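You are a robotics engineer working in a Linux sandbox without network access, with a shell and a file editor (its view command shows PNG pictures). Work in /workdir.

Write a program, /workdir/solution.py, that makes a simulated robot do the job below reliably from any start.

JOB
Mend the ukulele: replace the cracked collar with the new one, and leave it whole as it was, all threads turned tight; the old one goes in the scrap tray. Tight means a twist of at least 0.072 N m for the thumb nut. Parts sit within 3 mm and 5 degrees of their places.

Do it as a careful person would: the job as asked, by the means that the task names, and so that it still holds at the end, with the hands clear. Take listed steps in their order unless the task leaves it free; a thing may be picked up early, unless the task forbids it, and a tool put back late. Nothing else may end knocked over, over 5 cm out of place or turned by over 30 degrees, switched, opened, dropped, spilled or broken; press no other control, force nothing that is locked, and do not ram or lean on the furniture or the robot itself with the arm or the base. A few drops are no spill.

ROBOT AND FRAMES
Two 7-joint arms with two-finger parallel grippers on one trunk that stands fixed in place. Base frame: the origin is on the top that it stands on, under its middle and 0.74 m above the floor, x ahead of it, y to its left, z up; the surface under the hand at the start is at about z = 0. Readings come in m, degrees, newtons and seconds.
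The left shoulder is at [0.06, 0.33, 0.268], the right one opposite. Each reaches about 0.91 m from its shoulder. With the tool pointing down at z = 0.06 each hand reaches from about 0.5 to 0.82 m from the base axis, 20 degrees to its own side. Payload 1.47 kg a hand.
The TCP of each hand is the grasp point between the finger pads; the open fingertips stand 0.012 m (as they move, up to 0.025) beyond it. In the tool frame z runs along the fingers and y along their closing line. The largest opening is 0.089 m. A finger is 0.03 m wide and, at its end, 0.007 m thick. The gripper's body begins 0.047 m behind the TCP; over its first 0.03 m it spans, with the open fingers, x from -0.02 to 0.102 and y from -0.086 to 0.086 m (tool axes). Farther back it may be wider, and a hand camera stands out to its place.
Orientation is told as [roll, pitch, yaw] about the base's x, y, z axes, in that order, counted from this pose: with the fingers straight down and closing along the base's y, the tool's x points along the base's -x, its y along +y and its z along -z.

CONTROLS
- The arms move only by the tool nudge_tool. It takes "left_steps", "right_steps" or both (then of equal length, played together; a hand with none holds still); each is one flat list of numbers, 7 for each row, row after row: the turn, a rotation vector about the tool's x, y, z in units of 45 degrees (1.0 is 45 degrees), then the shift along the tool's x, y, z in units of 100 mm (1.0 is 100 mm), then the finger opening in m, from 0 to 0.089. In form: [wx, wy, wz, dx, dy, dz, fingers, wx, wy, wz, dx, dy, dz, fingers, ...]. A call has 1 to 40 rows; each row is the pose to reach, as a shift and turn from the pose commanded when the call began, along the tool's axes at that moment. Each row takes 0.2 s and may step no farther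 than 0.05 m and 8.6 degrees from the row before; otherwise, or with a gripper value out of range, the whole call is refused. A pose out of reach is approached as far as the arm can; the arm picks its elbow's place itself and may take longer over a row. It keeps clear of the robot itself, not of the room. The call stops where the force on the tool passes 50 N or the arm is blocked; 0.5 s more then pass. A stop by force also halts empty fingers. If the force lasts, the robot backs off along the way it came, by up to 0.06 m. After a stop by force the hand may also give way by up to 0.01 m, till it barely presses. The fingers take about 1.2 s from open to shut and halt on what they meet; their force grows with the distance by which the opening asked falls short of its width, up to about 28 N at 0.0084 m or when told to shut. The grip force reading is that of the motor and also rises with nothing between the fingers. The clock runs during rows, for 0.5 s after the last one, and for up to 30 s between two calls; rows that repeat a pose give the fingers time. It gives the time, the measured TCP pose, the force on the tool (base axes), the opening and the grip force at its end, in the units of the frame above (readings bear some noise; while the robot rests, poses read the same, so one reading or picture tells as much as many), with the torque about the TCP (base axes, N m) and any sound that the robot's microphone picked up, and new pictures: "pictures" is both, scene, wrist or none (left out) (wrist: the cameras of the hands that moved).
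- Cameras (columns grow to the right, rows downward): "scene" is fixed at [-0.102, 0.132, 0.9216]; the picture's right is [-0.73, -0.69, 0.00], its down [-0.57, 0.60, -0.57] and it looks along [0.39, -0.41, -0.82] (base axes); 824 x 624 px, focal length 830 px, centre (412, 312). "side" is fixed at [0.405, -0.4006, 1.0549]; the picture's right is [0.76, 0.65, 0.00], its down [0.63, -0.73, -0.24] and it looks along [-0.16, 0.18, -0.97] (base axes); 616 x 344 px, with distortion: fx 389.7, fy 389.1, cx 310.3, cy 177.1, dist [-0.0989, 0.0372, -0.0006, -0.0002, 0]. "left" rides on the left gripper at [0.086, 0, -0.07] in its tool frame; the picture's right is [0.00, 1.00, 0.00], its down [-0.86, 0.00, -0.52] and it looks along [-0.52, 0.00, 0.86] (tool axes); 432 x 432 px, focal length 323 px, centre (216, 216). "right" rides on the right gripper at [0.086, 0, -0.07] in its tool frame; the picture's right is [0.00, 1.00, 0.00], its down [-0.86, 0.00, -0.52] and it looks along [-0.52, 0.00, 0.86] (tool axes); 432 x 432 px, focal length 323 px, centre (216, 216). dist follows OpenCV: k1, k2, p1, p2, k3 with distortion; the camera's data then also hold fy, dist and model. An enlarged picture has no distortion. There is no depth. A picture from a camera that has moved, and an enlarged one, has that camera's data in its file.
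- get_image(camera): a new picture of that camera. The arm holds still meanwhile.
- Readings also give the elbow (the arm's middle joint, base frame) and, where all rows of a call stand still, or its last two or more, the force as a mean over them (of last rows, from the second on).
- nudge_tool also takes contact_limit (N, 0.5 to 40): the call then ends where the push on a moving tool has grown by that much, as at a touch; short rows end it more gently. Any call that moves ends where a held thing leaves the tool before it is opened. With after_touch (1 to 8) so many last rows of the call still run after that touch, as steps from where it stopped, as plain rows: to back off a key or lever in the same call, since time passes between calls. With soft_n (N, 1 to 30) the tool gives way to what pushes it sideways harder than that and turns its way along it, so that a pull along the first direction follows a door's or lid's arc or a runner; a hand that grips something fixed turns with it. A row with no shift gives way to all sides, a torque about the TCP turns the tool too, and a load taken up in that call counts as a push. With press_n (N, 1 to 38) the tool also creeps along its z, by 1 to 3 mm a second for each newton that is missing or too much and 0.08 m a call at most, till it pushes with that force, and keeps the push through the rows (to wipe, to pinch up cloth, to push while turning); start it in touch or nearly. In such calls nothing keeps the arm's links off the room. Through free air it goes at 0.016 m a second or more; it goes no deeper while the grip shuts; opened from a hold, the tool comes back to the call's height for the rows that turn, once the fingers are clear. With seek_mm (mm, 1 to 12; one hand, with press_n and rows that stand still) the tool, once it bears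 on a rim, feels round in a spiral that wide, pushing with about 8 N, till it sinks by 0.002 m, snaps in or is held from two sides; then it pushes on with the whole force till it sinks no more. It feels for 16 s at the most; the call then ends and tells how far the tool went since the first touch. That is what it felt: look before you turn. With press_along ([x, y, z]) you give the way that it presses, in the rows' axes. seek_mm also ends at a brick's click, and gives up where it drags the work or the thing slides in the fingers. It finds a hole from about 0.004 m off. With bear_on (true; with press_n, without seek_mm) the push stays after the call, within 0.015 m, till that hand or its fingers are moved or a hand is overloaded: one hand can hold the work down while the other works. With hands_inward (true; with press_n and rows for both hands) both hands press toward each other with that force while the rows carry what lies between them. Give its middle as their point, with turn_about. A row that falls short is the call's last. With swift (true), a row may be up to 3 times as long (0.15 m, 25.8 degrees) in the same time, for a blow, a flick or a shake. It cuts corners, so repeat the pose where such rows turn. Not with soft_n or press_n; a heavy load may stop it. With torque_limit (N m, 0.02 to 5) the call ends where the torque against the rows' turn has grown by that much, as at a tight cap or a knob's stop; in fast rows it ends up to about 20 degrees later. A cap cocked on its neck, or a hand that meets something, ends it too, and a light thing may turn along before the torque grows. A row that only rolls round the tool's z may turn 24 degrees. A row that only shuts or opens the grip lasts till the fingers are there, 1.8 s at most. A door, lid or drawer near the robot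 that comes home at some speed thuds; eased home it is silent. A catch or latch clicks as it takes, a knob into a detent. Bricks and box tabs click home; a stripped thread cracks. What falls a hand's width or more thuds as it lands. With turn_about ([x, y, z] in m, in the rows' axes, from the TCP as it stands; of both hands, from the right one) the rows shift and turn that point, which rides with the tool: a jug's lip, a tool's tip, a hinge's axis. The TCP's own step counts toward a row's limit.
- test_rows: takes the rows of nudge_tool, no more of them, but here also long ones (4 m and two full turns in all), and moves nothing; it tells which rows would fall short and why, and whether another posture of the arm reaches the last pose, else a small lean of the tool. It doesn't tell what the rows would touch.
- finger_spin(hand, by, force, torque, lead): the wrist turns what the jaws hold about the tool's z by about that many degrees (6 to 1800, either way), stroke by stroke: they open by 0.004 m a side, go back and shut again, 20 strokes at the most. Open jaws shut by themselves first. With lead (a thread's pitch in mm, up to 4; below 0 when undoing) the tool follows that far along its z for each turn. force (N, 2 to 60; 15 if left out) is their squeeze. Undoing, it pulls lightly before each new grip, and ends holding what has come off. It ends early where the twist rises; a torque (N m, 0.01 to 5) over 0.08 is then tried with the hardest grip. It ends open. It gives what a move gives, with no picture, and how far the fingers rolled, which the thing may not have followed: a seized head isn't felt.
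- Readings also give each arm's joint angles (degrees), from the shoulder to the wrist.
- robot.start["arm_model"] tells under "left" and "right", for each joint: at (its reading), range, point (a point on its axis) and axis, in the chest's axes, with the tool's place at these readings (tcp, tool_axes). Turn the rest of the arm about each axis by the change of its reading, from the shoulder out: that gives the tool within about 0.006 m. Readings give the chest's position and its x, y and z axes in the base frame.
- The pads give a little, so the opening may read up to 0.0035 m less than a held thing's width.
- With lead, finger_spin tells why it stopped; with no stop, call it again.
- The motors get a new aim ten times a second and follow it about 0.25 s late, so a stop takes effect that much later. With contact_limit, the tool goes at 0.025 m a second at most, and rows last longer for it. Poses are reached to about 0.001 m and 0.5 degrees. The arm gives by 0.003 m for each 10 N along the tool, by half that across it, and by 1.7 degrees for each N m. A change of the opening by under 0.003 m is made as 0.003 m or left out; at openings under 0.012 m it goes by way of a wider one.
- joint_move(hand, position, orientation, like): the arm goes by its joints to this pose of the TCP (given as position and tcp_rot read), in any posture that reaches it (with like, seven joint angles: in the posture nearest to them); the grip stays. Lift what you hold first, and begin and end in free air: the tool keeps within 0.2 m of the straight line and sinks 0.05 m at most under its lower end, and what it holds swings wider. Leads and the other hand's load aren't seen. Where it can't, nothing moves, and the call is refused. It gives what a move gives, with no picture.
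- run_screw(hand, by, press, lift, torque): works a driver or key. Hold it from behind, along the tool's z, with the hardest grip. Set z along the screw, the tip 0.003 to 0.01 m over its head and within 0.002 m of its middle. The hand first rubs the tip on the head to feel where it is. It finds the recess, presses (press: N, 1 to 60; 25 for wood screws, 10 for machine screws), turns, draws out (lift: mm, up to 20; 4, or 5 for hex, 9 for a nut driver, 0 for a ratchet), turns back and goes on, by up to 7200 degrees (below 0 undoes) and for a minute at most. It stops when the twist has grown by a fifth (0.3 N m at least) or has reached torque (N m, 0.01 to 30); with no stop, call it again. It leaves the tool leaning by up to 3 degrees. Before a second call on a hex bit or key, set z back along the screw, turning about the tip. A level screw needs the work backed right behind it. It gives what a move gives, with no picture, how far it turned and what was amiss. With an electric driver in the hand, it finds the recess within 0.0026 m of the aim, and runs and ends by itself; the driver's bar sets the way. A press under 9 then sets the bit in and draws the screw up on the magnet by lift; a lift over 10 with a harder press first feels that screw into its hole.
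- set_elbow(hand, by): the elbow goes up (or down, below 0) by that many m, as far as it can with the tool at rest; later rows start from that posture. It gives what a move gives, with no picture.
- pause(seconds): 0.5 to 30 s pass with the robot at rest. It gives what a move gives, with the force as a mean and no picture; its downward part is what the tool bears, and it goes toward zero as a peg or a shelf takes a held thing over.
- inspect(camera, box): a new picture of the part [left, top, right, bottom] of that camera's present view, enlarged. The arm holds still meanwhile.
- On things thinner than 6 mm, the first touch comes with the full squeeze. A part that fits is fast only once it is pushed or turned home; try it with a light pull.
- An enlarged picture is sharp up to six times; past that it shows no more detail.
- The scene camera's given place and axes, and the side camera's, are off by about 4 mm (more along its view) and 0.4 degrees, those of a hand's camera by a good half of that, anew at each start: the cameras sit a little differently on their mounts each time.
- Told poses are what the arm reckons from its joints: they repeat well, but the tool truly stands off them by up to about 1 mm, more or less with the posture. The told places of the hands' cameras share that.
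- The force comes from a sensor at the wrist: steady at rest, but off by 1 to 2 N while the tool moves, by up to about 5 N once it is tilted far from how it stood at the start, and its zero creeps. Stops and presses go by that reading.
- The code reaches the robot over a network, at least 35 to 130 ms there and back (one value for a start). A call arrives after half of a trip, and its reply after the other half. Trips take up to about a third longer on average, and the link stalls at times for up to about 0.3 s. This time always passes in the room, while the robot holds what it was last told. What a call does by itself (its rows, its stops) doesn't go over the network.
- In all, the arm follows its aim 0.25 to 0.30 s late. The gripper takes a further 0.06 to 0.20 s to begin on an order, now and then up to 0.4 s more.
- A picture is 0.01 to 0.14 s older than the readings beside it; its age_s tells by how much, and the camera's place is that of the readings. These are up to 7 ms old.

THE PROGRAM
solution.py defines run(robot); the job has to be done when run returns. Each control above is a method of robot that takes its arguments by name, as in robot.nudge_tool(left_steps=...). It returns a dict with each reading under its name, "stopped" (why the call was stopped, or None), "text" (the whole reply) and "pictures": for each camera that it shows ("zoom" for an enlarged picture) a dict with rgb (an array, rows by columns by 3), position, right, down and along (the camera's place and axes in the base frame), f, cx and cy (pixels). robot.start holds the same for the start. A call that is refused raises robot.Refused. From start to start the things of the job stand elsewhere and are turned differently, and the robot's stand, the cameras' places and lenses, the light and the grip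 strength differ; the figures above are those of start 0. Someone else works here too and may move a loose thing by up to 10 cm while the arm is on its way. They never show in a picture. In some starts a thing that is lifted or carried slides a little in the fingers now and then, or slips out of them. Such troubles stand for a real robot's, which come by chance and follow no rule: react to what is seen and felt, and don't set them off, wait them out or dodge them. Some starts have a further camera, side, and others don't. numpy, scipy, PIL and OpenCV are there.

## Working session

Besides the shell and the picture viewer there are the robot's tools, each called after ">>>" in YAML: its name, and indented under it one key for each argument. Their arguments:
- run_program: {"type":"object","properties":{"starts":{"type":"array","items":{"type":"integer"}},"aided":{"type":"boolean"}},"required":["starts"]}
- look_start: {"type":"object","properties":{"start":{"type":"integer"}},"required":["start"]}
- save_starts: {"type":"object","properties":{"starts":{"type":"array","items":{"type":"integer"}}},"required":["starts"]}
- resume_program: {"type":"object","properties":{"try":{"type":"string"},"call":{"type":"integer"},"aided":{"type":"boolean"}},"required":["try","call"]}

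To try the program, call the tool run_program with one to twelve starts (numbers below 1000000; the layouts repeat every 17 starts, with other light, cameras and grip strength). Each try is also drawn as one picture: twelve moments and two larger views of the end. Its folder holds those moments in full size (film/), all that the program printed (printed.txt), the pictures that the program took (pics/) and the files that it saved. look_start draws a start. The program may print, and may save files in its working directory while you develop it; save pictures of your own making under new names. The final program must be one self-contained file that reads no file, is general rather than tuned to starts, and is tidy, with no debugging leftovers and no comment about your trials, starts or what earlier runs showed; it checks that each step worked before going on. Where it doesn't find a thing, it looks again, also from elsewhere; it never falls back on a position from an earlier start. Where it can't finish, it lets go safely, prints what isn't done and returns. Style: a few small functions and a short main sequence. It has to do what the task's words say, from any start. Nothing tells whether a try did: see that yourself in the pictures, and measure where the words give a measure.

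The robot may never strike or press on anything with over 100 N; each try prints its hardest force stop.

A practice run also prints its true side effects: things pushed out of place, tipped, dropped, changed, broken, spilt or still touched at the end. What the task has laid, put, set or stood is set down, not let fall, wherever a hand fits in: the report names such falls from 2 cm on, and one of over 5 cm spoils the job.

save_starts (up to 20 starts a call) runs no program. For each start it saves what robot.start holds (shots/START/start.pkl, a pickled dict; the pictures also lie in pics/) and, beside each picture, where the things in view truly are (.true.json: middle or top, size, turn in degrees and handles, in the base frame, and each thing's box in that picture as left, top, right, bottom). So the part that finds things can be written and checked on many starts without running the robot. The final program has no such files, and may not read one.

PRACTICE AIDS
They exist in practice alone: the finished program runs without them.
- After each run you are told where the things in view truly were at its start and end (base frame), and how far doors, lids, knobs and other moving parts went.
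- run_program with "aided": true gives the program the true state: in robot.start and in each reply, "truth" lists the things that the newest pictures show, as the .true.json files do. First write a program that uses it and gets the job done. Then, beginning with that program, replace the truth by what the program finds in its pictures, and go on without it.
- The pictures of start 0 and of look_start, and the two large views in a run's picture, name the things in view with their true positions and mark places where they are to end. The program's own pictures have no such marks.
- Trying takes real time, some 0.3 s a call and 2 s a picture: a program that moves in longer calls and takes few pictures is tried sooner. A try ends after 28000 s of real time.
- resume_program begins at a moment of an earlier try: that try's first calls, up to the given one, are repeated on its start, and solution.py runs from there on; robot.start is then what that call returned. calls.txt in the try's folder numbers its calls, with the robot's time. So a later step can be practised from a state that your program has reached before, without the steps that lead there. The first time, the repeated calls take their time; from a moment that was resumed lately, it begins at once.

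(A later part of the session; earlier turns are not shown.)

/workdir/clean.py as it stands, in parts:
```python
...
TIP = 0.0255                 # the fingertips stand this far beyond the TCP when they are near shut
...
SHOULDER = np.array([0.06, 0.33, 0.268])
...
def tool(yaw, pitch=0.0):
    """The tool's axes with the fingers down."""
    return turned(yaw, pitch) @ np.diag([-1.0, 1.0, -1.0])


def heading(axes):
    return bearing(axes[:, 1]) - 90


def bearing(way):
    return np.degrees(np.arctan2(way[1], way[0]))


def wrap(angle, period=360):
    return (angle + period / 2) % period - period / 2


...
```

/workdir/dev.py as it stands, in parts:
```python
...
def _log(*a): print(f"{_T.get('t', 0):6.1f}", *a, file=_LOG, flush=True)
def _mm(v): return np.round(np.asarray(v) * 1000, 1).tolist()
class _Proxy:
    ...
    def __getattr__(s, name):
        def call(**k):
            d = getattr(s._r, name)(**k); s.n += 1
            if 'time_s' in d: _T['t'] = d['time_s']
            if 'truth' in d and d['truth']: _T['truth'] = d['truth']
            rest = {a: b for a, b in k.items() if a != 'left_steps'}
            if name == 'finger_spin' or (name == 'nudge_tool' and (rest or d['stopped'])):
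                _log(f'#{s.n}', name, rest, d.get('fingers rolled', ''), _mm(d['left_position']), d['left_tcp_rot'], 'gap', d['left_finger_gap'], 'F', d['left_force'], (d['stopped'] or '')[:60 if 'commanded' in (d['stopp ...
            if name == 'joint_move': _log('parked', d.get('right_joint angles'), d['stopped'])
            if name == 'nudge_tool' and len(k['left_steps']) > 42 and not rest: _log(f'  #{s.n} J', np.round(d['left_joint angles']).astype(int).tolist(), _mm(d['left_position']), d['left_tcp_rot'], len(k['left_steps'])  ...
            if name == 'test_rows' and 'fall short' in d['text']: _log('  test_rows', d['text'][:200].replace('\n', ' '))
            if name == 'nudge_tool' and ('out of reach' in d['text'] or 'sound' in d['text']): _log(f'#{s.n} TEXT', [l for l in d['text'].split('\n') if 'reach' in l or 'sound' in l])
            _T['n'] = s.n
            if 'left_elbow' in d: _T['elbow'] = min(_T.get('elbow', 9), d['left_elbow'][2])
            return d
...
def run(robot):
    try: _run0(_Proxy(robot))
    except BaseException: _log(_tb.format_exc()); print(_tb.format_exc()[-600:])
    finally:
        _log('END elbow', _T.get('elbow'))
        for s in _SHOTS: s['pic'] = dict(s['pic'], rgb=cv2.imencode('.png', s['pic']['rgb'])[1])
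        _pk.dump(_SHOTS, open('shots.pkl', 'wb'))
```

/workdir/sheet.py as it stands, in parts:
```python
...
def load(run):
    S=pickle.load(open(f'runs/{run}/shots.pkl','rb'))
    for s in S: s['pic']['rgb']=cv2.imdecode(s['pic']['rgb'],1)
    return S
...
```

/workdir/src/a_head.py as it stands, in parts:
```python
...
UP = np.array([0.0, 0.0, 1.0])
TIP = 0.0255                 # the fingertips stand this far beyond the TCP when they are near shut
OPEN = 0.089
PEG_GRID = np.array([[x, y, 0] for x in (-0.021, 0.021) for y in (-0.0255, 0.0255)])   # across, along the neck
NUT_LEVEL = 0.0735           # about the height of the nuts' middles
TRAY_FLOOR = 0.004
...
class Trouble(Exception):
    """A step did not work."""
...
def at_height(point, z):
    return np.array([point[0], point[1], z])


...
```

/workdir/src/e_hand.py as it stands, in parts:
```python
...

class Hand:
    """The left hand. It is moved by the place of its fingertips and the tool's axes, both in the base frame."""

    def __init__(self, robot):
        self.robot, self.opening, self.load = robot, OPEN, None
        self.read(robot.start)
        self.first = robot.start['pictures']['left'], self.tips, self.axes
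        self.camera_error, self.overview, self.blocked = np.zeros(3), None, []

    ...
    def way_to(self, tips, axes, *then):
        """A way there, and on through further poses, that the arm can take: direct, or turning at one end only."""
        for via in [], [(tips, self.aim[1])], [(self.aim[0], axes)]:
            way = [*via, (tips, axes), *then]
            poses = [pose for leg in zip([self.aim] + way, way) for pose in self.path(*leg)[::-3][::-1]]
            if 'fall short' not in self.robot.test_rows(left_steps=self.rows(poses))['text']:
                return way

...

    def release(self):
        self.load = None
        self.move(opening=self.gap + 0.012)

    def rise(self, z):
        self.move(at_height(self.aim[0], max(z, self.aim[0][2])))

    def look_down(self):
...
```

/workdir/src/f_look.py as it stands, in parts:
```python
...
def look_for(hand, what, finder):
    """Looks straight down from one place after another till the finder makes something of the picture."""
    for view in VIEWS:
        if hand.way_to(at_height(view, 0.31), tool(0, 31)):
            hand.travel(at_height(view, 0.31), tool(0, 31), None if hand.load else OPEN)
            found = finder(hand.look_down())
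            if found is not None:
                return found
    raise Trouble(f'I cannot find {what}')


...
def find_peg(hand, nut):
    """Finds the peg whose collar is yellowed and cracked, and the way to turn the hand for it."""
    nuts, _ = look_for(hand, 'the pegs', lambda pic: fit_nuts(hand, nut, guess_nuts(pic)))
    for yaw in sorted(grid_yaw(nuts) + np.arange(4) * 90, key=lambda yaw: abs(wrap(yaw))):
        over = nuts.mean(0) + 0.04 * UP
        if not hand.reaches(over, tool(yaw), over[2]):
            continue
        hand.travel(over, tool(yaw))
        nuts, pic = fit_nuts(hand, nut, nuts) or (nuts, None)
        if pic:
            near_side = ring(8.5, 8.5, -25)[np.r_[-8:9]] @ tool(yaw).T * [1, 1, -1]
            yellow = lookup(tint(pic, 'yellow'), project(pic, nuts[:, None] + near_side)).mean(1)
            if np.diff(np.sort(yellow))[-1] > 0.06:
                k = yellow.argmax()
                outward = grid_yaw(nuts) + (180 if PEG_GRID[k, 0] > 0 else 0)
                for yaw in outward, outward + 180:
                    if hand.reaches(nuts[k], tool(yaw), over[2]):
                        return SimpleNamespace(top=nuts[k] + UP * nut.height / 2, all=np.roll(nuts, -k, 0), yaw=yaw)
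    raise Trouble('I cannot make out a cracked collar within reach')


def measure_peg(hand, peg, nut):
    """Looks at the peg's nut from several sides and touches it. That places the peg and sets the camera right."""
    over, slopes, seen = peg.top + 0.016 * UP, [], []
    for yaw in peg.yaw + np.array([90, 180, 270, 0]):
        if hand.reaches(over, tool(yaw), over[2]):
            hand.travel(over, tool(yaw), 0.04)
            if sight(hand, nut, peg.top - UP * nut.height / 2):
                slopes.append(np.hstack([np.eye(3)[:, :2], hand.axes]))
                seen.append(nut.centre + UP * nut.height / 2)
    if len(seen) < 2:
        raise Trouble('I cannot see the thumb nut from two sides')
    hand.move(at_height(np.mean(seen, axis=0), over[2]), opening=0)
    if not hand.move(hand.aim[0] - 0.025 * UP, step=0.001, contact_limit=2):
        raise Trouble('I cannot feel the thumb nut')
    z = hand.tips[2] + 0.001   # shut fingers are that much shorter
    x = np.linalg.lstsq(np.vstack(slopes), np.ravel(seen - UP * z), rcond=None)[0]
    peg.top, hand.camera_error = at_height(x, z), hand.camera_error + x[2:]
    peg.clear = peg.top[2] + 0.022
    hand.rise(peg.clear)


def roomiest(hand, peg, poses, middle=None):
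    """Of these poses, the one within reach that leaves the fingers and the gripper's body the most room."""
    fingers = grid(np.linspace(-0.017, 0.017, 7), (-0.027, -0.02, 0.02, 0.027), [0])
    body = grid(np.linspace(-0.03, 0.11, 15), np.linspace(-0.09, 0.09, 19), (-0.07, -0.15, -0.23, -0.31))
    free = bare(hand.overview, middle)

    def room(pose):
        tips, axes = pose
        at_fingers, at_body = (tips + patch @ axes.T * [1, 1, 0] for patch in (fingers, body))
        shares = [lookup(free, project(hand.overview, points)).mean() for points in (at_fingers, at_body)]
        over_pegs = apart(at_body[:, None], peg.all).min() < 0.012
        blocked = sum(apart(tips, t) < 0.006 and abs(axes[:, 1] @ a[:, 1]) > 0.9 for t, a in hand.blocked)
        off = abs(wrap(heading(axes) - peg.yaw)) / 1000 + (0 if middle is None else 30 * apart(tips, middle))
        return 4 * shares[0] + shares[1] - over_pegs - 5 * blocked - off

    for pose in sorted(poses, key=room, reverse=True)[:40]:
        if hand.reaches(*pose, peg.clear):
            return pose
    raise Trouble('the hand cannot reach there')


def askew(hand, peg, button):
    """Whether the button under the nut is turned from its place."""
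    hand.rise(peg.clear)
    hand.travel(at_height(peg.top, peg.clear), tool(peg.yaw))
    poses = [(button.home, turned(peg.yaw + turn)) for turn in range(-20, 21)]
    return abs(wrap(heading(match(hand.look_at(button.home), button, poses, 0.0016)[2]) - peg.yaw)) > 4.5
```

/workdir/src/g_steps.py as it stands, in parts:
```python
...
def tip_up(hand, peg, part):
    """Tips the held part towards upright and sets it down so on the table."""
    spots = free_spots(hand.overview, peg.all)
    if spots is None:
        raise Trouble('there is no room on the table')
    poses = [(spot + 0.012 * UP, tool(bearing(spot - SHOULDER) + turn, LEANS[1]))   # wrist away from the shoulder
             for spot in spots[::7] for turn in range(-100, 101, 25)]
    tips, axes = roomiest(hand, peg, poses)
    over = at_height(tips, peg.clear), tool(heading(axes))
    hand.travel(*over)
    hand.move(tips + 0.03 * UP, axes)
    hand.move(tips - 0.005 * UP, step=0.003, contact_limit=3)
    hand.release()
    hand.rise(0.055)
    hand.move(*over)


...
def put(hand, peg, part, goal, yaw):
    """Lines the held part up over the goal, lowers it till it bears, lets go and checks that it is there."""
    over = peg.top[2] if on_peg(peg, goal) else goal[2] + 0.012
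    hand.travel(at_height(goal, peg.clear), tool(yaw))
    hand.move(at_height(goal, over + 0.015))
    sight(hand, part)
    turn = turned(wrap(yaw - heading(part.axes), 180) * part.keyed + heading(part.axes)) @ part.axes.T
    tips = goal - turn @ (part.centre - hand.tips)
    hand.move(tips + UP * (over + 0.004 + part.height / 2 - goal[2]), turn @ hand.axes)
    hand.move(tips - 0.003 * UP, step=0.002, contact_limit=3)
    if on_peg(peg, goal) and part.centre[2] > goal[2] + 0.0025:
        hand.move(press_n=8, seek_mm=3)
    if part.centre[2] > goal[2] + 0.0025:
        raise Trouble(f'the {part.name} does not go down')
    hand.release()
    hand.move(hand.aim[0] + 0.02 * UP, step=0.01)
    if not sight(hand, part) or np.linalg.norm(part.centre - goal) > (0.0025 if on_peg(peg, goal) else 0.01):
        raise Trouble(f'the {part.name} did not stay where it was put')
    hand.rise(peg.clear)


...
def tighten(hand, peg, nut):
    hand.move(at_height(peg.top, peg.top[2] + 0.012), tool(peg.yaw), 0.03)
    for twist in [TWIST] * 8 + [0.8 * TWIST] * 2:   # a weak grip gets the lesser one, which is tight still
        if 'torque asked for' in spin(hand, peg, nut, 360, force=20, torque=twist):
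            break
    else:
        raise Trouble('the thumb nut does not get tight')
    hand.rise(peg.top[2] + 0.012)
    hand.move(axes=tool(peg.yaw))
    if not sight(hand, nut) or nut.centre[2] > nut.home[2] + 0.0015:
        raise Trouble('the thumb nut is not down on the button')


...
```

View /workdir/runs/030_start2/film.png

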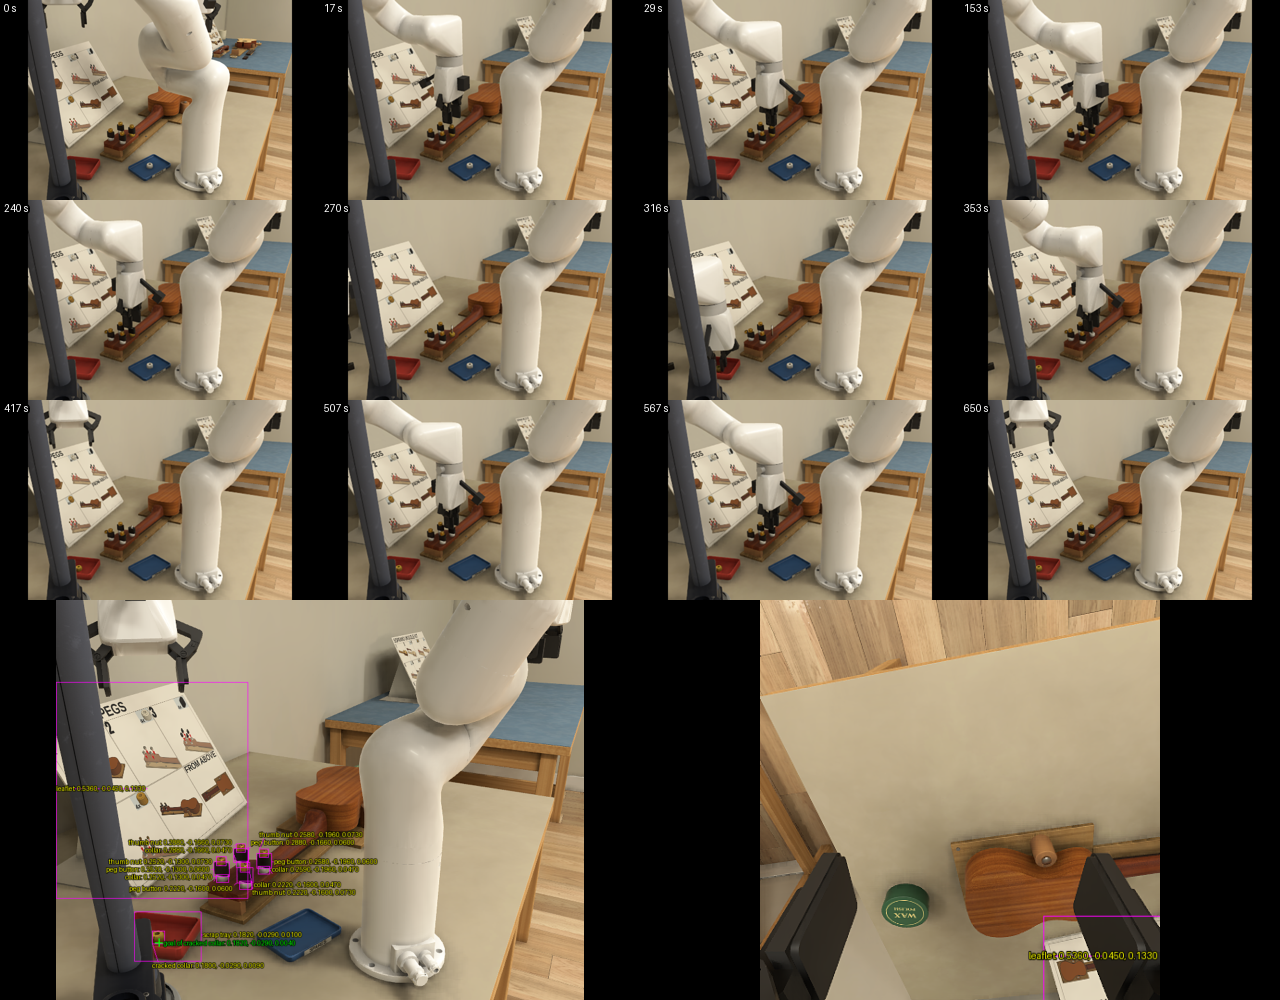

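```bash
cd /workdir; grep -n -E "J |TROUBLE|pose|blocked|pick|put_on|tip_up" runs/030_start12/log.txt | grep -v test_rows | cut -c1-150 | sed -n 8,60p; sed -n 80,84p runs/030_start2/calls.txt | cut -c1-300; python3 - <<'E'
import pickle
d=pickle.load(open('shots/2/start.pkl','rb'))
print(d['arm_model']['left'])
print(d['left_elbow'],d['left_joint angles'])
E
```

```text
26:  37.1   #33 J [61, 24, 10, 103, -5, 53, -62] [256.9, -196.6, 124.7] [0.1, 0.2, 45.1] 8
39: 241.2   #51 J [48, 17, 8, 113, -3, 50, 57] [360.0, -100.0, 124.7] [-0.2, 0.0, -179.9] 12
44: 258.1   #62 J [41, 11, 4, 87, 21, 103, -134] [302.6, -49.3, 331.9] [-0.1, 31.1, -0.3] 23
46: 258.1    pose [310.0, -50.0, 0.0] [0.0, 0.0, 0.0] -165
47: 258.1 #64 pick peg button
48: 261.0   #66 J [66, 24, 4, 103, -2, 53, -64] [257.3, -196.2, 125.2] [-0.1, 0.0, 45.0] 8
54: 279.4   #74 J [69, 5, -12, 129, 1, 46, 71] [310.0, -49.5, 124.9] [0.2, 0.1, -164.9] 19
59: 302.0   #85 J [84, 15, -46, 86, 30, 107, -141] [303.4, -49.6, 331.8] [-0.3, 30.8, -0.3] 25
61: 302.0    pose [188.8, -20.1, 4.0] [0.0, 0.0, 0.0] -240
62: 302.0 #87 pick cracked collar
63: 305.0   #89 J [108, 32, -46, 102, 26, 57, -83] [257.5, -196.4, 125.5] [-0.1, 0.0, 45.0] 8
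68: 313.7   #95 J [107, 31, -44, 102, 25, 57, -86] [258.2, -195.7, 125.8] [-0.1, 0.0, 41.2] 7
70: 316.7   #97 J [129, -18, -59, 145, -22, 46, 27] [188.8, -20.3, 125.1] [-0.3, 0.2, 120.2] 11
74: 328.2 #105 put_on new collar
75: 328.2 #105 pick new collar
77: 331.6 #108 nudge_tool {}  [230.6, -27.2, 200.9] [-0.5, 10.5, 76.5] gap 0.0888 F [0.2, 0.2, -0.2] stopped in row 7 (left hand): the arm was blocked
78: 331.6   #108 J [126, -37, -59, 141, -32, 54, -16] [230.6, -27.2, 200.9] [-0.5, 10.5, 76.5] 16
79: 331.6 TROUBLE in search stopped in row 7 (left hand): the arm was blocked (forearm on something outside); the commanded pose is now the measured o
80: 331.6 TROUBLE in pick stopped in row 7 (left hand): the arm was blocked (forearm on something outside); the commanded pose is now the measured one
81: 331.6 TROUBLE in put_on stopped in row 7 (left hand): the arm was blocked (forearm on something outside); the commanded pose is now the measured o
82: 332.7 #109 put_on new collar
83: 332.7 #109 pick new collar
85: 335.1 #112 nudge_tool {}  [237.7, -28.4, 212.6] [-1.1, 11.6, 69.4] gap 0.0888 F [0.1, 0.6, 0.0] stopped in row 3 (left hand): the arm was blocked 
86: 335.1   #112 J [124, -36, -58, 139, -29, 55, -26] [237.7, -28.4, 212.6] [-1.1, 11.6, 69.4] 11
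87: 335.1 TROUBLE in search stopped in row 3 (left hand): the arm was blocked (forearm on something outside); the commanded pose is now the measured o
88: 335.1 TROUBLE in pick stopped in row 3 (left hand): the arm was blocked (forearm on something outside); the commanded pose is now the measured one
89: 335.1 TROUBLE in put_on stopped in row 3 (left hand): the arm was blocked (forearm on something outside); the commanded pose is now the measured o
90: 336.2 #113 put_on new collar
91: 336.2 #113 pick new collar
93: 339.0 #116 nudge_tool {}  [248.4, -30.0, 227.1] [-1.2, 13.1, 61.4] gap 0.0888 F [0.2, 0.2, 0.0] stopped in row 3 (left hand): the arm was blocked 
94: 339.0   #116 J [124, -36, -59, 136, -26, 57, -38] [248.4, -30.0, 227.1] [-1.2, 13.1, 61.4] 10
95: 339.0 TROUBLE in search stopped in row 3 (left hand): the arm was blocked (forearm on something outside); the commanded pose is now the measured o
96: 339.0 TROUBLE in pick stopped in row 3 (left hand): the arm was blocked (forearm on something outside); the commanded pose is now the measured one
97: 339.0 TROUBLE in put_on stopped in row 3 (left hand): the arm was blocked (forearm on something outside); the commanded pose is now the measured o
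98: 340.1 #117 put_on new collar
99: 340.1 #117 pick new collar
101: 342.9 #120 nudge_tool {}  [258.0, -31.2, 240.9] [-1.2, 14.8, 53.7] gap 0.0888 F [0.2, 0.4, 0.1] stopped in row 3 (left hand): the arm was blocked
102: 342.9   #120 J [123, -36, -60, 133, -21, 59, -50] [258.0, -31.2, 240.9] [-1.2, 14.8, 53.7] 9
103: 342.9 TROUBLE in search stopped in row 3 (left hand): the arm was blocked (forearm on something outside); the commanded pose is now the measured 
104: 342.9 TROUBLE in pick stopped in row 3 (left hand): the arm was blocked (forearm on something outside); the commanded pose is now the measured on
105: 342.9 TROUBLE in put_on stopped in row 3 (left hand): the arm was blocked (forearm on something outside); the commanded pose is now the measured 
106: 344.0 #121 put_on new collar
107: 344.0 #121 pick new collar
109: 346.3 #124 nudge_tool {}  [272.2, -33.8, 263.4] [-1.0, 18.2, 40.7] gap 0.0888 F [0.3, 0.2, 0.0] stopped in row 4 (left hand): the arm was blocked
110: 346.3   #124 J [127, -35, -64, 126, -16, 65, -67] [272.2, -33.8, 263.4] [-1.0, 18.2, 40.7] 8
111: 346.3 TROUBLE in search stopped in row 4 (left hand): the arm was blocked (forearm on something outside); the commanded pose is now the measured 
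112: 346.3 TROUBLE in pick stopped in row 4 (left hand): the arm was blocked (forearm on something outside); the commanded pose is now the measured on
113: 346.3 TROUBLE in put_on stopped in row 4 (left hand): the arm was blocked (forearm on something outside); the commanded pose is now the measured 
114: 347.4 #125 put_on new collar
115: 347.4 #125 pick new collar
117: 349.7   #128 J [164, -44, -89, 88, -14, 101, -103] [303.3, -49.7, 331.8] [0.1, 31.1, 0.0] 7
123: 362.9    pose [56.1, -142.6, 8.4] [0.0, 0.0, 0.0] -166
124: 369.0   #138 J [111, 9, -21, 125, 4, 47, 101] [56.0, -142.4, 125.1] [0.1, 0.0, -166.3] 25
80 269.8 s test_rows
81 269.9 s test_rows
82 276.0 s nudge_tool
83 277.0 s nudge_tool
84 277.0 s test_rows
{'at': [50.68, -5.27, 3.75, 97.95, 0.34, 87.33, -125.59], 'range': [[-175.0, 175.0], [-116.0, 118.0], [-175.0, 175.0], [-3.0, 181.0], [-175.0, 175.0], [-95.0, 178.0], [-175.0, 175.0]], 'point': [[0.06, 0.33, 0.0], [0.06, 0.33, 0.0], [0.0429, 0.3508, 0.2918], [0.0733, 0.3083, 0.2966], [0.2742, 0.0269, 0.3579], [0.2742, 0.0269, 0.3579], [0.3185, -0.0349, 0.2609]], 'axis': [[0.0, 0.0, -1.0], [0.7736, 0.6337, 0.0], [0.0582, -0.0711, -0.9958], [0.8132, 0.5819, 0.006], [-0.5815, 0.8122, 0.047], [0.8131, 0.5821, 0.0002], [0.0001, -0.0004, 1.0]], 'slides': [False, False, False, False, False, False, False], 'tcp': [0.3185, -0.0348, 0.1111], 'tool_axes': [[-1.0, -0.0003, 0.0001], [-0.0003, 1.0, 0.0004], [-0.0001, 0.0004, -1.0]]}
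[0.073, 0.308, 0.565] [50.7, -5.3, 3.8, 98.0, 0.3, 87.3, -125.6]
```

```bash
cd /workdir; ls shots/2/pics; python3 - <<'E'
from PIL import Image
import glob
ims=[Image.open(f) for s in (2,12) for f in sorted(glob.glob(f'shots/{s}/pics/*.png')) if 'scene' in f or 'side' in f]
W=sum(i.width for i in ims[:2]); 
m=Image.new('RGB',(1500,1250))
x=y=0
for i in ims:
    if x+i.width>1500: x=0;y+=625
    m.paste(i,(x,y)); x+=i.width
m.save('view/m.png'); print([i.size for i in ims])
E
```

```text
000_left.json
000_left.png
000_left.true.json
000_right.json
000_right.png
000_right.true.json
000_scene.json
000_scene.png
000_scene.true.json
000_side.json
000_side.png
000_side.true.json
[(824, 624), (616, 344), (824, 624), (616, 344)]
```

View /workdir/view/m.png

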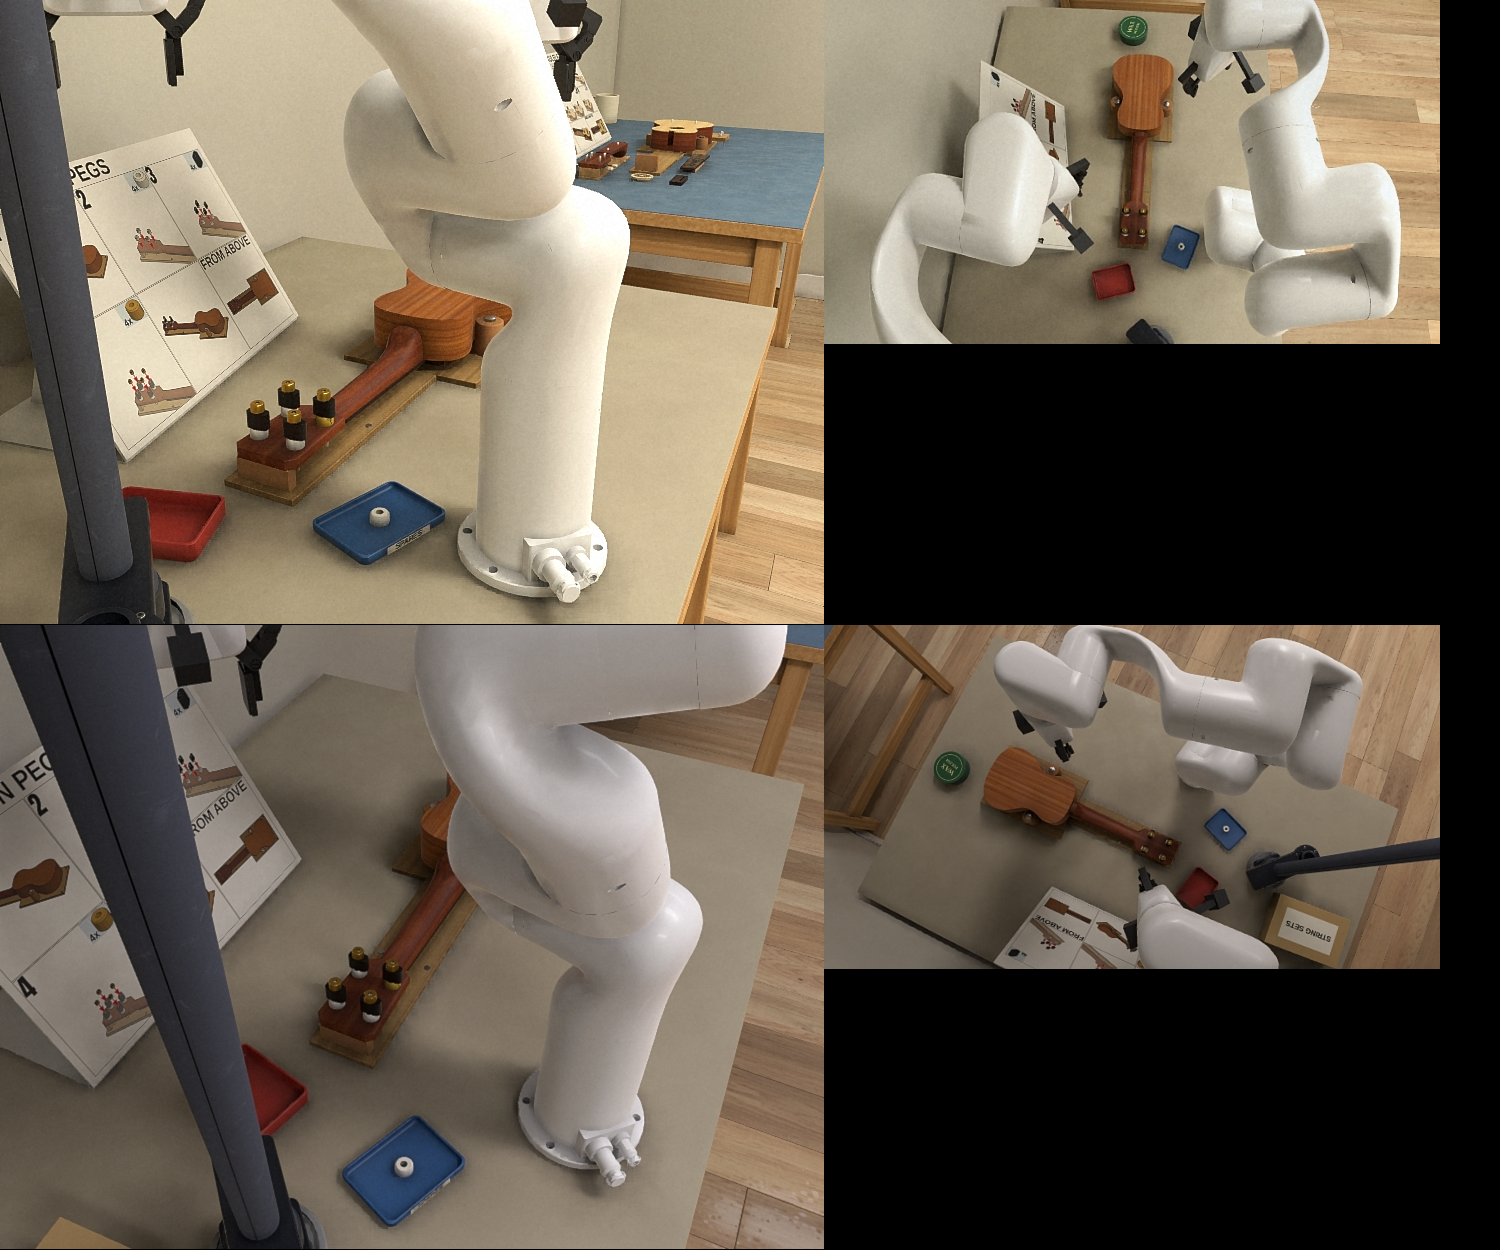

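```bash
cd /workdir; cat > t_arm.py <<'E'
import pickle, numpy as np
from clean import *
d=pickle.load(open('shots/2/start.pkl','rb')); M=d['arm_model']['left']; Z=np.array([0,0,0.2677])
def fk(q):
    R=np.eye(3); t=np.zeros(3); pts=[]
    for a,p,ax,qq in zip(M['at'],M['point'],M['axis'],q):
        p=np.array(p); pts.append(R@p+t+Z); r=Rotation.from_rotvec(np.array(ax)/np.linalg.norm(ax)*(qq-a),degrees=True).as_matrix()
        t=R@(p-r@p)+t; R=R@r
    A=R@np.array(M['tool_axes']).T
    return R@M['tcp']+t+Z+TIP*A[:,2], A, pts
def ik(tips,axes):
    way=-bearing(tips-SHOULDER); like=np.array([way,10,0,110,0,60,wrap(heading(axes)+way-180)])
    def f(q):
        p,A,_=fk(q); return np.r_[(p-tips)*1e4,Rotation.from_matrix(A@axes.T).as_rotvec()*1e4,(q-like)*0.01]
    return least_squares(f,like).x
if __name__=='__main__':
    for q in ([98,-42,-38,147,-29,52,6],[126,-37,-59,141,-32,54,-16],[164,-44,-89,88,-14,101,-103],[129,-18,-59,145,-22,46,27]):
        p,A,pts=fk(q); print(q,p.round(3),pts[3].round(3),'towards wall',((pts[3]-SHOULDER)@[.707,.707,0]).round(3))
    P={'peg':([.26,-.196,.1],tool(45)),'peg2':([.34,-.17,.1],tool(0)),'near':([.23,.10,.1],tool(-75)),'tray':([.19,-.02,.1],tool(120)),'far':([.39,.06,.1],tool(0)),'blue':([.06,-.14,.1],tool(0)),'view':([.29,-.05,.31],tool(0,31)),'v4':([.2,-.02,.31],tool(0,31)),'v3':([.35,.06,.31],tool(0,31))}
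    Q={k:ik(np.array(p),a) for k,(p,a) in P.items()}
    for k,q in Q.items(): print(k,q.round(0), fk(q)[2][3].round(3),((fk(q)[2][3]-SHOULDER)@[.707,.707,0]).round(3))
    ks=list(Q)
    for i,a in enumerate(ks):
        for b in ks[i+1:]:
            T=np.linspace(0,1,21); ps=np.array([fk(Q[a]+(Q[b]-Q[a])*t)[0] for t in T]); line=ps[0]+(ps[-1]-ps[0])*T[:,None]
            print(a,b,'min z',ps[:,2].min().round(3),'dev',np.linalg.norm(ps-line,axis=1).max().round(3),end=' | ')
        print()
E
python3 t_arm.py; grep -h "test_rows" runs/030_start2/log.txt | head -3; grep -rh "test_rows left" runs/*/log.txt | sed 's/.*row [0-9]*: //' | sed 's/[0-9.]\+/N/g' | sort | uniq -c | sort -rn | head -20
```

```text
[98, -42, -38, 147, -29, 52, 6] [0.269 0.007 0.229] [0.115 0.489 0.513] towards wall 0.151
[126, -37, -59, 141, -32, 54, -16] [ 0.228 -0.034  0.177] [0.187 0.429 0.518] towards wall 0.16
[164, -44, -89, 88, -14, 101, -103] [ 0.293 -0.046  0.305] [0.27  0.336 0.479] towards wall 0.152
[129, -18, -59, 145, -22, 46, 27] [ 0.189 -0.022  0.1  ] [0.136 0.352 0.555] towards wall 0.069
peg [ 69.  24.   0. 103.  -0.  53. -66.] [0.119 0.175 0.515] -0.068
peg2 [  61.   26.    0.  100.   -0.   54. -119.] [0.145 0.178 0.509] -0.047
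near [ 54. -28.  -0. 162.  -0.  47. 159.] [0.005 0.404 0.551] 0.014
tray [ 70.  -9.  -0. 145.  -0.  44.  10.] [0.061 0.326 0.565] -0.002
far [  39.    0.   -0.  135.   -0.   45. -141.] [0.102 0.296 0.56 ] 0.005
blue [ 90.   8.  -0. 126.  -0.  47. -90.] [0.06  0.238 0.551] -0.065
view [  47.   11.   -2.   87.   22.  104. -134.] [0.136 0.251 0.544] -0.002
v4 [  62.   -5.  -11.  107.   23.   98. -129.] [0.08  0.313 0.564] 0.002
v3 [  35.    7.   -4.   91.   17.  108. -148.] [0.135 0.282 0.552] 0.019
peg peg2 min z 0.1 dev 0.002 | peg near min z 0.1 dev 0.036 | peg tray min z 0.1 dev 0.012 | peg far min z 0.1 dev 0.027 | peg blue min z 0.1 dev 0.013 | peg view min z 0.1 dev 0.024 | peg v4 min z 0.1 dev 0.023 | peg v3 min z 0.1 dev 0.04 | 
peg2 near min z 0.1 dev 0.033 | peg2 tray min z 0.1 dev 0.016 | peg2 far min z 0.1 dev 0.02 | peg2 blue min z 0.1 dev 0.023 | peg2 view min z 0.1 dev 0.02 | peg2 v4 min z 0.1 dev 0.017 | peg2 v3 min z 0.1 dev 0.032 | 
near tray min z 0.1 dev 0.008 | near far min z 0.1 dev 0.013 | near blue min z 0.1 dev 0.037 | near view min z 0.1 dev 0.015 | near v4 min z 0.1 dev 0.014 | near v3 min z 0.1 dev 0.016 | 
tray far min z 0.1 dev 0.016 | tray blue min z 0.1 dev 0.012 | tray view min z 0.1 dev 0.021 | tray v4 min z 0.1 dev 0.02 | tray v3 min z 0.1 dev 0.03 | 
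far blue min z 0.1 dev 0.044 | far view min z 0.1 dev 0.027 | far v4 min z 0.1 dev 0.027 | far v3 min z 0.1 dev 0.023 | 
blue view min z 0.1 dev 0.036 | blue v4 min z 0.1 dev 0.032 | blue v3 min z 0.1 dev 0.057 | 
view v4 min z 0.31 dev 0.004 | view v3 min z 0.31 dev 0.005 | 
v4 v3 min z 0.31 dev 0.01 | 

 294.6   test_rows left hand would fall short: row 2, 3 (row 2: joint 1 at its end (1 is at the shoulder); short by 0.005 m and 1.0 degrees; another posture of the arm reaches the last pose)
 294.6   test_rows left hand would fall short: row 2, 3, 4, 5, 6 (row 2: joint 1 at its end (1 is at the shoulder); short by 0.071 m and 0.0 degrees; another posture of the arm reaches the last pose)
 325.7   test_rows left hand would fall short: row 2, 3, 4, 5 (row 2: joint 1 at its end (1 is at the shoulder); short by 0.041 m and 7.0 degrees; no clear posture reaches the last pose from here; it does with the tool 
     50 joint N at its end (N is at the shoulder); short by N m and N degrees; another posture of the arm reaches the last pose)
     37 the arm would meet the robot's body; short by N m and N degrees; another posture of the arm reaches the last pose)
     18 the arm is stretched; short by N m and N degrees; no clear posture reaches the last pose from here)
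     15 joint N, N at its end (N is at the shoulder); short by N m and N degrees; another posture of the arm reaches the last pose)
     14 the arm would meet the robot's body; short by N m and N degrees; no clear posture reaches the last pose from here; it does with the tool turned by [-N
     12 the arm is stretched; short by N m and N degrees; no clear posture reaches the last pose from here; it does with the tool turned by [-N, N, N
     10 the arm is stretched; short by N m and N degrees; no clear posture reaches the last pose from here; it does with the tool turned by [-N, N, N] d
      8 the arm is stretched; short by N m and N degrees; no clear posture reaches the last pose from here; it does with the tool turned by [-N, -N,
      6 the arm would meet the robot's body; short by N m and N degrees; no clear posture reaches the last pose from here; it does with the tool turned by [N
      6 the arm would meet the other arm; short by N m and N degrees; no clear posture reaches the last pose from here; it does with the tool turned by [-
      6 the arm would meet the other arm; short by N m and N degrees; no clear posture reaches the last pose from here; it does with the tool turn
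      5 the arm would meet the robot's body; short by N m and N degrees; no clear posture reaches the last pose from here; it does with the tool turned b
      5 the arm is stretched; short by N m and N degrees; no clear posture reaches the last pose from here; it does with the tool turned by [-N, -N, 
      4 the arm would meet the other arm; short by N m and N degrees; no clear posture reaches the last pose from here; it does with the tool turned 
      4 the arm would meet the other arm; short by N m and N degrees; no clear posture reaches the last pose from here)
      4 the arm is stretched; short by N m and N degrees; no clear posture reaches the last pose from here; it does with the tool turned by [-N, -N
      3 the arm would meet the robot's body; short by N m and N degrees; no clear posture reaches the last pose from here; it does with the tool turn
      3 joint N at its end (N is at the shoulder); short by N m and N degrees; no clear posture reaches the last pose from here; it does with the tool 
      3 joint N at its end (N is at the shoulder); short by N m and N degrees; no clear posture reaches the last pose from here; it does with 
      2 the arm would meet the robot's body; short by N m and N degrees; no clear posture reaches the last pose from here; it does with the tool turned 
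```

```bash
cd /workdir; rm -rf src_v2; cp -r src src_v2; python3 - <<'E'
import re
s=open('src/e_hand.py').read()
a=s.index("class Hand:"); b=s.index("    def release(self):")
new='''def posture(tips, axes):
    """Roughly the joint angles for this pose with the elbow up, where it stays clear of the room."""
    swing = -bearing(tips - SHOULDER)
    return [swing, 10, 0, 110, 0, 60, wrap(heading(axes) + swing - 180)]


class Hand:
    """The left hand. It is moved by the place of its fingertips and the tool's axes, both in the base frame."""

    def __init__(self, robot):
        self.robot, self.opening, self.load = robot, OPEN, None
        self.read(robot.start)
        self.first = robot.start['pictures']['left'], self.tips, self.axes
        self.camera_error, self.overview, self.blocked = np.zeros(3), None, []

    def read(self, reply):
        """Takes in the readings, and tells why the call was stopped, if it was. A held part goes along."""
        axes = Rotation.from_euler('xyz', reply['left_tcp_rot'], degrees=True).as_matrix() @ tool(0)
        tips = reply['left_position'] + TIP * axes[:, 2]
        if self.load:
            turn = axes @ self.axes.T
            self.load.centre, self.load.axes = tips + turn @ (self.load.centre - self.tips), turn @ self.load.axes
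        self.aim = self.tips, self.axes = tips, axes
        self.gap = reply['left_finger_gap']
        if self.load and self.gap < self.load.width / 2:
            lost, self.load = self.load, None
            lost.seen = False
            self.move(opening=0.035)
            raise Trouble(f'the {lost.name} slipped out')
        return reply.get('stopped')

    def arrive(self, reply, tips, axes):
        stopped = self.read(reply)
        if stopped or np.linalg.norm(tips - self.tips) > 0.004:
            raise Trouble(stopped or 'the hand fell short')
        self.aim = tips, axes

    def rows(self, tips, axes, step):
        """Rows that lead straight to that pose and rest there."""
        (start, before), rows = self.aim, []
        shift, turn = before.T @ (tips - start), Rotation.from_matrix(before.T @ axes).as_rotvec(degrees=True)
        count = min(int(max(np.linalg.norm(shift) / step, np.linalg.norm(turn) / 8.5)) + 1, 39)
        for t in np.append(np.arange(1, count + 1) / count, 1):
            swing = TIP * (Rotation.from_rotvec(turn * t, degrees=True).apply(UP) - UP)
            rows += [*turn * t / 45, *(shift * t - swing) * 10, self.opening]
        return rows

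    def reaches(self, tips, axes):
        if abs(posture(tips, axes)[6]) > 160:
            return False
        text = self.robot.test_rows(left_steps=self.rows(tips, axes, 0.04))['text']
        return 'fall short' not in text or 'another posture' in text

    def move(self, tips=None, axes=None, opening=None, step=0.04, **feel):
        """Goes there in a straight line. With a limit or a press in feel it may end early; it tells if it did."""
        tips, axes = self.aim[0] if tips is None else tips, self.aim[1] if axes is None else axes
        self.opening = self.opening if opening is None else opening
        reply = self.robot.nudge_tool(left_steps=self.rows(tips, axes, step), **feel)
        if not feel:
            return self.arrive(reply, tips, axes)
        stopped = self.read(reply)
        if 'press_n' not in feel:
            self.aim = at_height(tips, self.tips[2]) if stopped else tips, axes
        return stopped

    def travel(self, tips, axes, opening=None):
        """Goes there by the joints, high over everything on the table."""
        over = at_height(tips, max(tips[2], CRUISE))
        self.rise(CRUISE)
        try:
            reply = self.robot.joint_move(
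                hand='left', position=list(over - TIP * axes[:, 2]), like=posture(tips, axes),
                orientation=list(Rotation.from_matrix(axes @ tool(0).T).as_euler('xyz', degrees=True)))
        except self.robot.Refused:
            self.blocked.append((tips, axes))
            raise Trouble('the hand cannot get there') from None
        self.arrive(reply, over, axes)
        self.move(tips, axes, opening)

    def sink(self, tips, axes):
        """Lowers the open fingers gently; a pose that they cannot get down to is not tried again."""
        self.move(tips, axes, step=0.005, contact_limit=5)
        if self.tips[2] > tips[2] + 0.002:
            self.blocked.append((tips, axes))
            raise Trouble('something is in the way of the fingers')

'''
s=s[:a]+new+s[b:]
s=s.replace('''        self.move(at_height(self.aim[0], max(z, self.aim[0][2])))
''','''        if self.aim[0][2] < z:
            self.move(at_height(self.aim[0], z))
''')
open('src/e_hand.py','w').write(s)

s=open('src/a_head.py').read()
s=s.replace("OPEN = 0.089\n","OPEN = 0.089\nCRUISE = 0.135               # the fingertips travel at this height\n")
open('src/a_head.py','w').write(s)

s=open('src/f_look.py').read()
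s=s.replace("if hand.way_to(at_height(view, 0.31), tool(0, 31)):","if hand.reaches(at_height(view, 0.31), tool(0, 31)):")
s=s.replace("hand.reaches(over, tool(yaw), over[2])","hand.reaches(over, tool(yaw))").replace("hand.reaches(nuts[k], tool(yaw), over[2])","hand.reaches(nuts[k], tool(yaw))")
s=s.replace("hand.reaches(*pose, peg.clear)","hand.reaches(*pose)")
s=s.replace('''    hand.rise(peg.clear)
    hand.travel(at_height(peg.top, peg.clear), tool(peg.yaw))
''','''    hand.travel(at_height(peg.top, peg.clear), tool(peg.yaw))
''')
open('src/f_look.py','w').write(s)

s=open('src/g_steps.py').read()
s=s.replace("    hand.move(at_height(peg.top, peg.top[2] + 0.012), tool(peg.yaw), 0.03)\n","    over = peg.top + 0.012 * UP, tool(peg.yaw)\n    hand.travel(*over, 0.03)\n")
s=s.replace('''    hand.rise(peg.top[2] + 0.012)
    hand.move(axes=tool(peg.yaw))
''','''    hand.travel(*over)
''')
s=s.replace('''    hand.travel(at_height(goal, peg.clear), tool(yaw))
    hand.move(at_height(goal, over + 0.015))
''','''    hand.travel(at_height(goal, over + 0.015), tool(yaw))
''')
open('src/g_steps.py','w').write(s)

s=open('dev.py').read()
s=s.replace("if name == 'joint_move': _log('parked', d.get('right_joint angles'), d['stopped'])","if name == 'joint_move': _log(f'  #{s.n} JM', k['hand'], f'{_T[\"t\"] - t0:.1f}s', np.round(d[k['hand'] + '_joint angles']).astype(int).tolist(), _mm(d['left_position']), _mm(np.array(d[k['hand'] + '_position']) - k['position']), d['left_tcp_rot'], d['stopped'])")
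s=s.replace("d = getattr(s._r, name)(**k); s.n += 1","t0 = _T.get('t', 0)\n            try: d = getattr(s._r, name)(**k); s.n += 1\n            except s.Refused as e: _log('REFUSED', name, e); raise")
s=s.replace("if 'left_elbow' in d: _T['elbow'] = min(_T.get('elbow', 9), d['left_elbow'][2])","if 'left_elbow' in d: _T['elbow'] = min(_T.get('elbow', 9), d['left_elbow'][2]); _T['wall'] = max(_T.get('wall', -9), (d['left_elbow'] - SHOULDER) @ [.707, .707, 0])")
s=s.replace("_log('END elbow', _T.get('elbow'))","_log('END elbow', _T.get('elbow'), 'wall', _T.get('wall'))")
s=s.replace("if name == 'test_rows' and 'fall short' in d['text']:","if name == 'test_rows' and 'fall short' in d['text'] and 'another' not in d['text']:")
open('dev.py','w').write(s)
E
./build.sh; grep -n "reaches\|way_to\|\.wrist" src/*
```

```text
735 clean.py
src/e_hand.py:51:    def reaches(self, tips, axes):
src/e_hand.py:105:        """An enlarged picture from the hand's camera that reaches this far round the point."""
src/f_look.py:7:        if hand.reaches(at_height(view, 0.31), tool(0, 31)):
src/f_look.py:80:        if not hand.reaches(over, tool(yaw)):
src/f_look.py:91:                    if hand.reaches(nuts[k], tool(yaw)):
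src/f_look.py:100:        if hand.reaches(over, tool(yaw)):
src/f_look.py:133:        if hand.reaches(*pose):
```

>>> run_program:
  starts: [12]
  aided: true

```text
start 12: the program ran to its end; ended at 721 s after 240 calls; force stops 0; side effects: none; picture: runs/031_start12/film.png
truly, at the start (base frame, m): collar middle [0.059, -0.14, 0.009], turned -67.0 degrees; peg button middle [0.258, -0.196, 0.06], turned -45.0 degrees; collar middle [0.288, -0.166, 0.047], turned -45.0 degrees; peg button middle [0.288, -0.166, 0.06], turned -45.0 degrees; collar middle [0.222, -0.16, 0.047], turned -45.0 degrees; peg button middle [0.222, -0.16, 0.06], turned -45.0 degrees; collar middle [0.252, -0.13, 0.047], turned -45.0 degrees; peg button middle [0.252, -0.13, 0.06], turned -45.0 degrees; thumb nut middle [0.258, -0.196, 0.073], turned -45.0 degrees; thumb nut middle [0.288, -0.166, 0.073], turned -45.0 degrees; thumb nut middle [0.222, -0.16, 0.073], turned -45.0 degrees; thumb nut middle [0.252, -0.13, 0.073], turned -45.0 degrees; cracked collar middle [0.258, -0.196, 0.047], turned -45.0 degrees; koa scrap top [0.191, -0.019, 0.004], turned 31.0 degrees; leaflet middle [0.473, 0.055, 0.133], turned -45.0 degrees; scrap tray middle [0.191, -0.019, 0.01], turned 31.0 degrees
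truly, at the end (base frame, m): collar middle [0.259, -0.196, 0.047], turned 124.0 degrees; peg button middle [0.258, -0.196, 0.06], turned -45.0 degrees; collar middle [0.288, -0.166, 0.047], turned -45.0 degrees; peg button middle [0.288, -0.166, 0.06], turned -45.0 degrees; collar middle [0.222, -0.16, 0.047], turned -45.0 degrees; peg button middle [0.222, -0.16, 0.06], turned -45.0 degrees; collar middle [0.252, -0.13, 0.047], turned -45.0 degrees; peg button middle [0.252, -0.13, 0.06], turned -45.0 degrees; thumb nut middle [0.258, -0.196, 0.073], turned -71.0 degrees; thumb nut middle [0.288, -0.166, 0.073], turned -45.0 degrees; thumb nut middle [0.222, -0.16, 0.073], turned -45.0 degrees; thumb nut middle [0.252, -0.13, 0.073], turned -45.0 degrees; cracked collar middle [0.189, -0.02, 0.009], turned -118.0 degrees; koa scrap top [0.191, -0.019, 0.004], turned 31.0 degrees; leaflet middle [0.473, 0.055, 0.133], turned -45.0 degrees; scrap tray middle [0.191, -0.019, 0.01], turned 31.0 degrees
```

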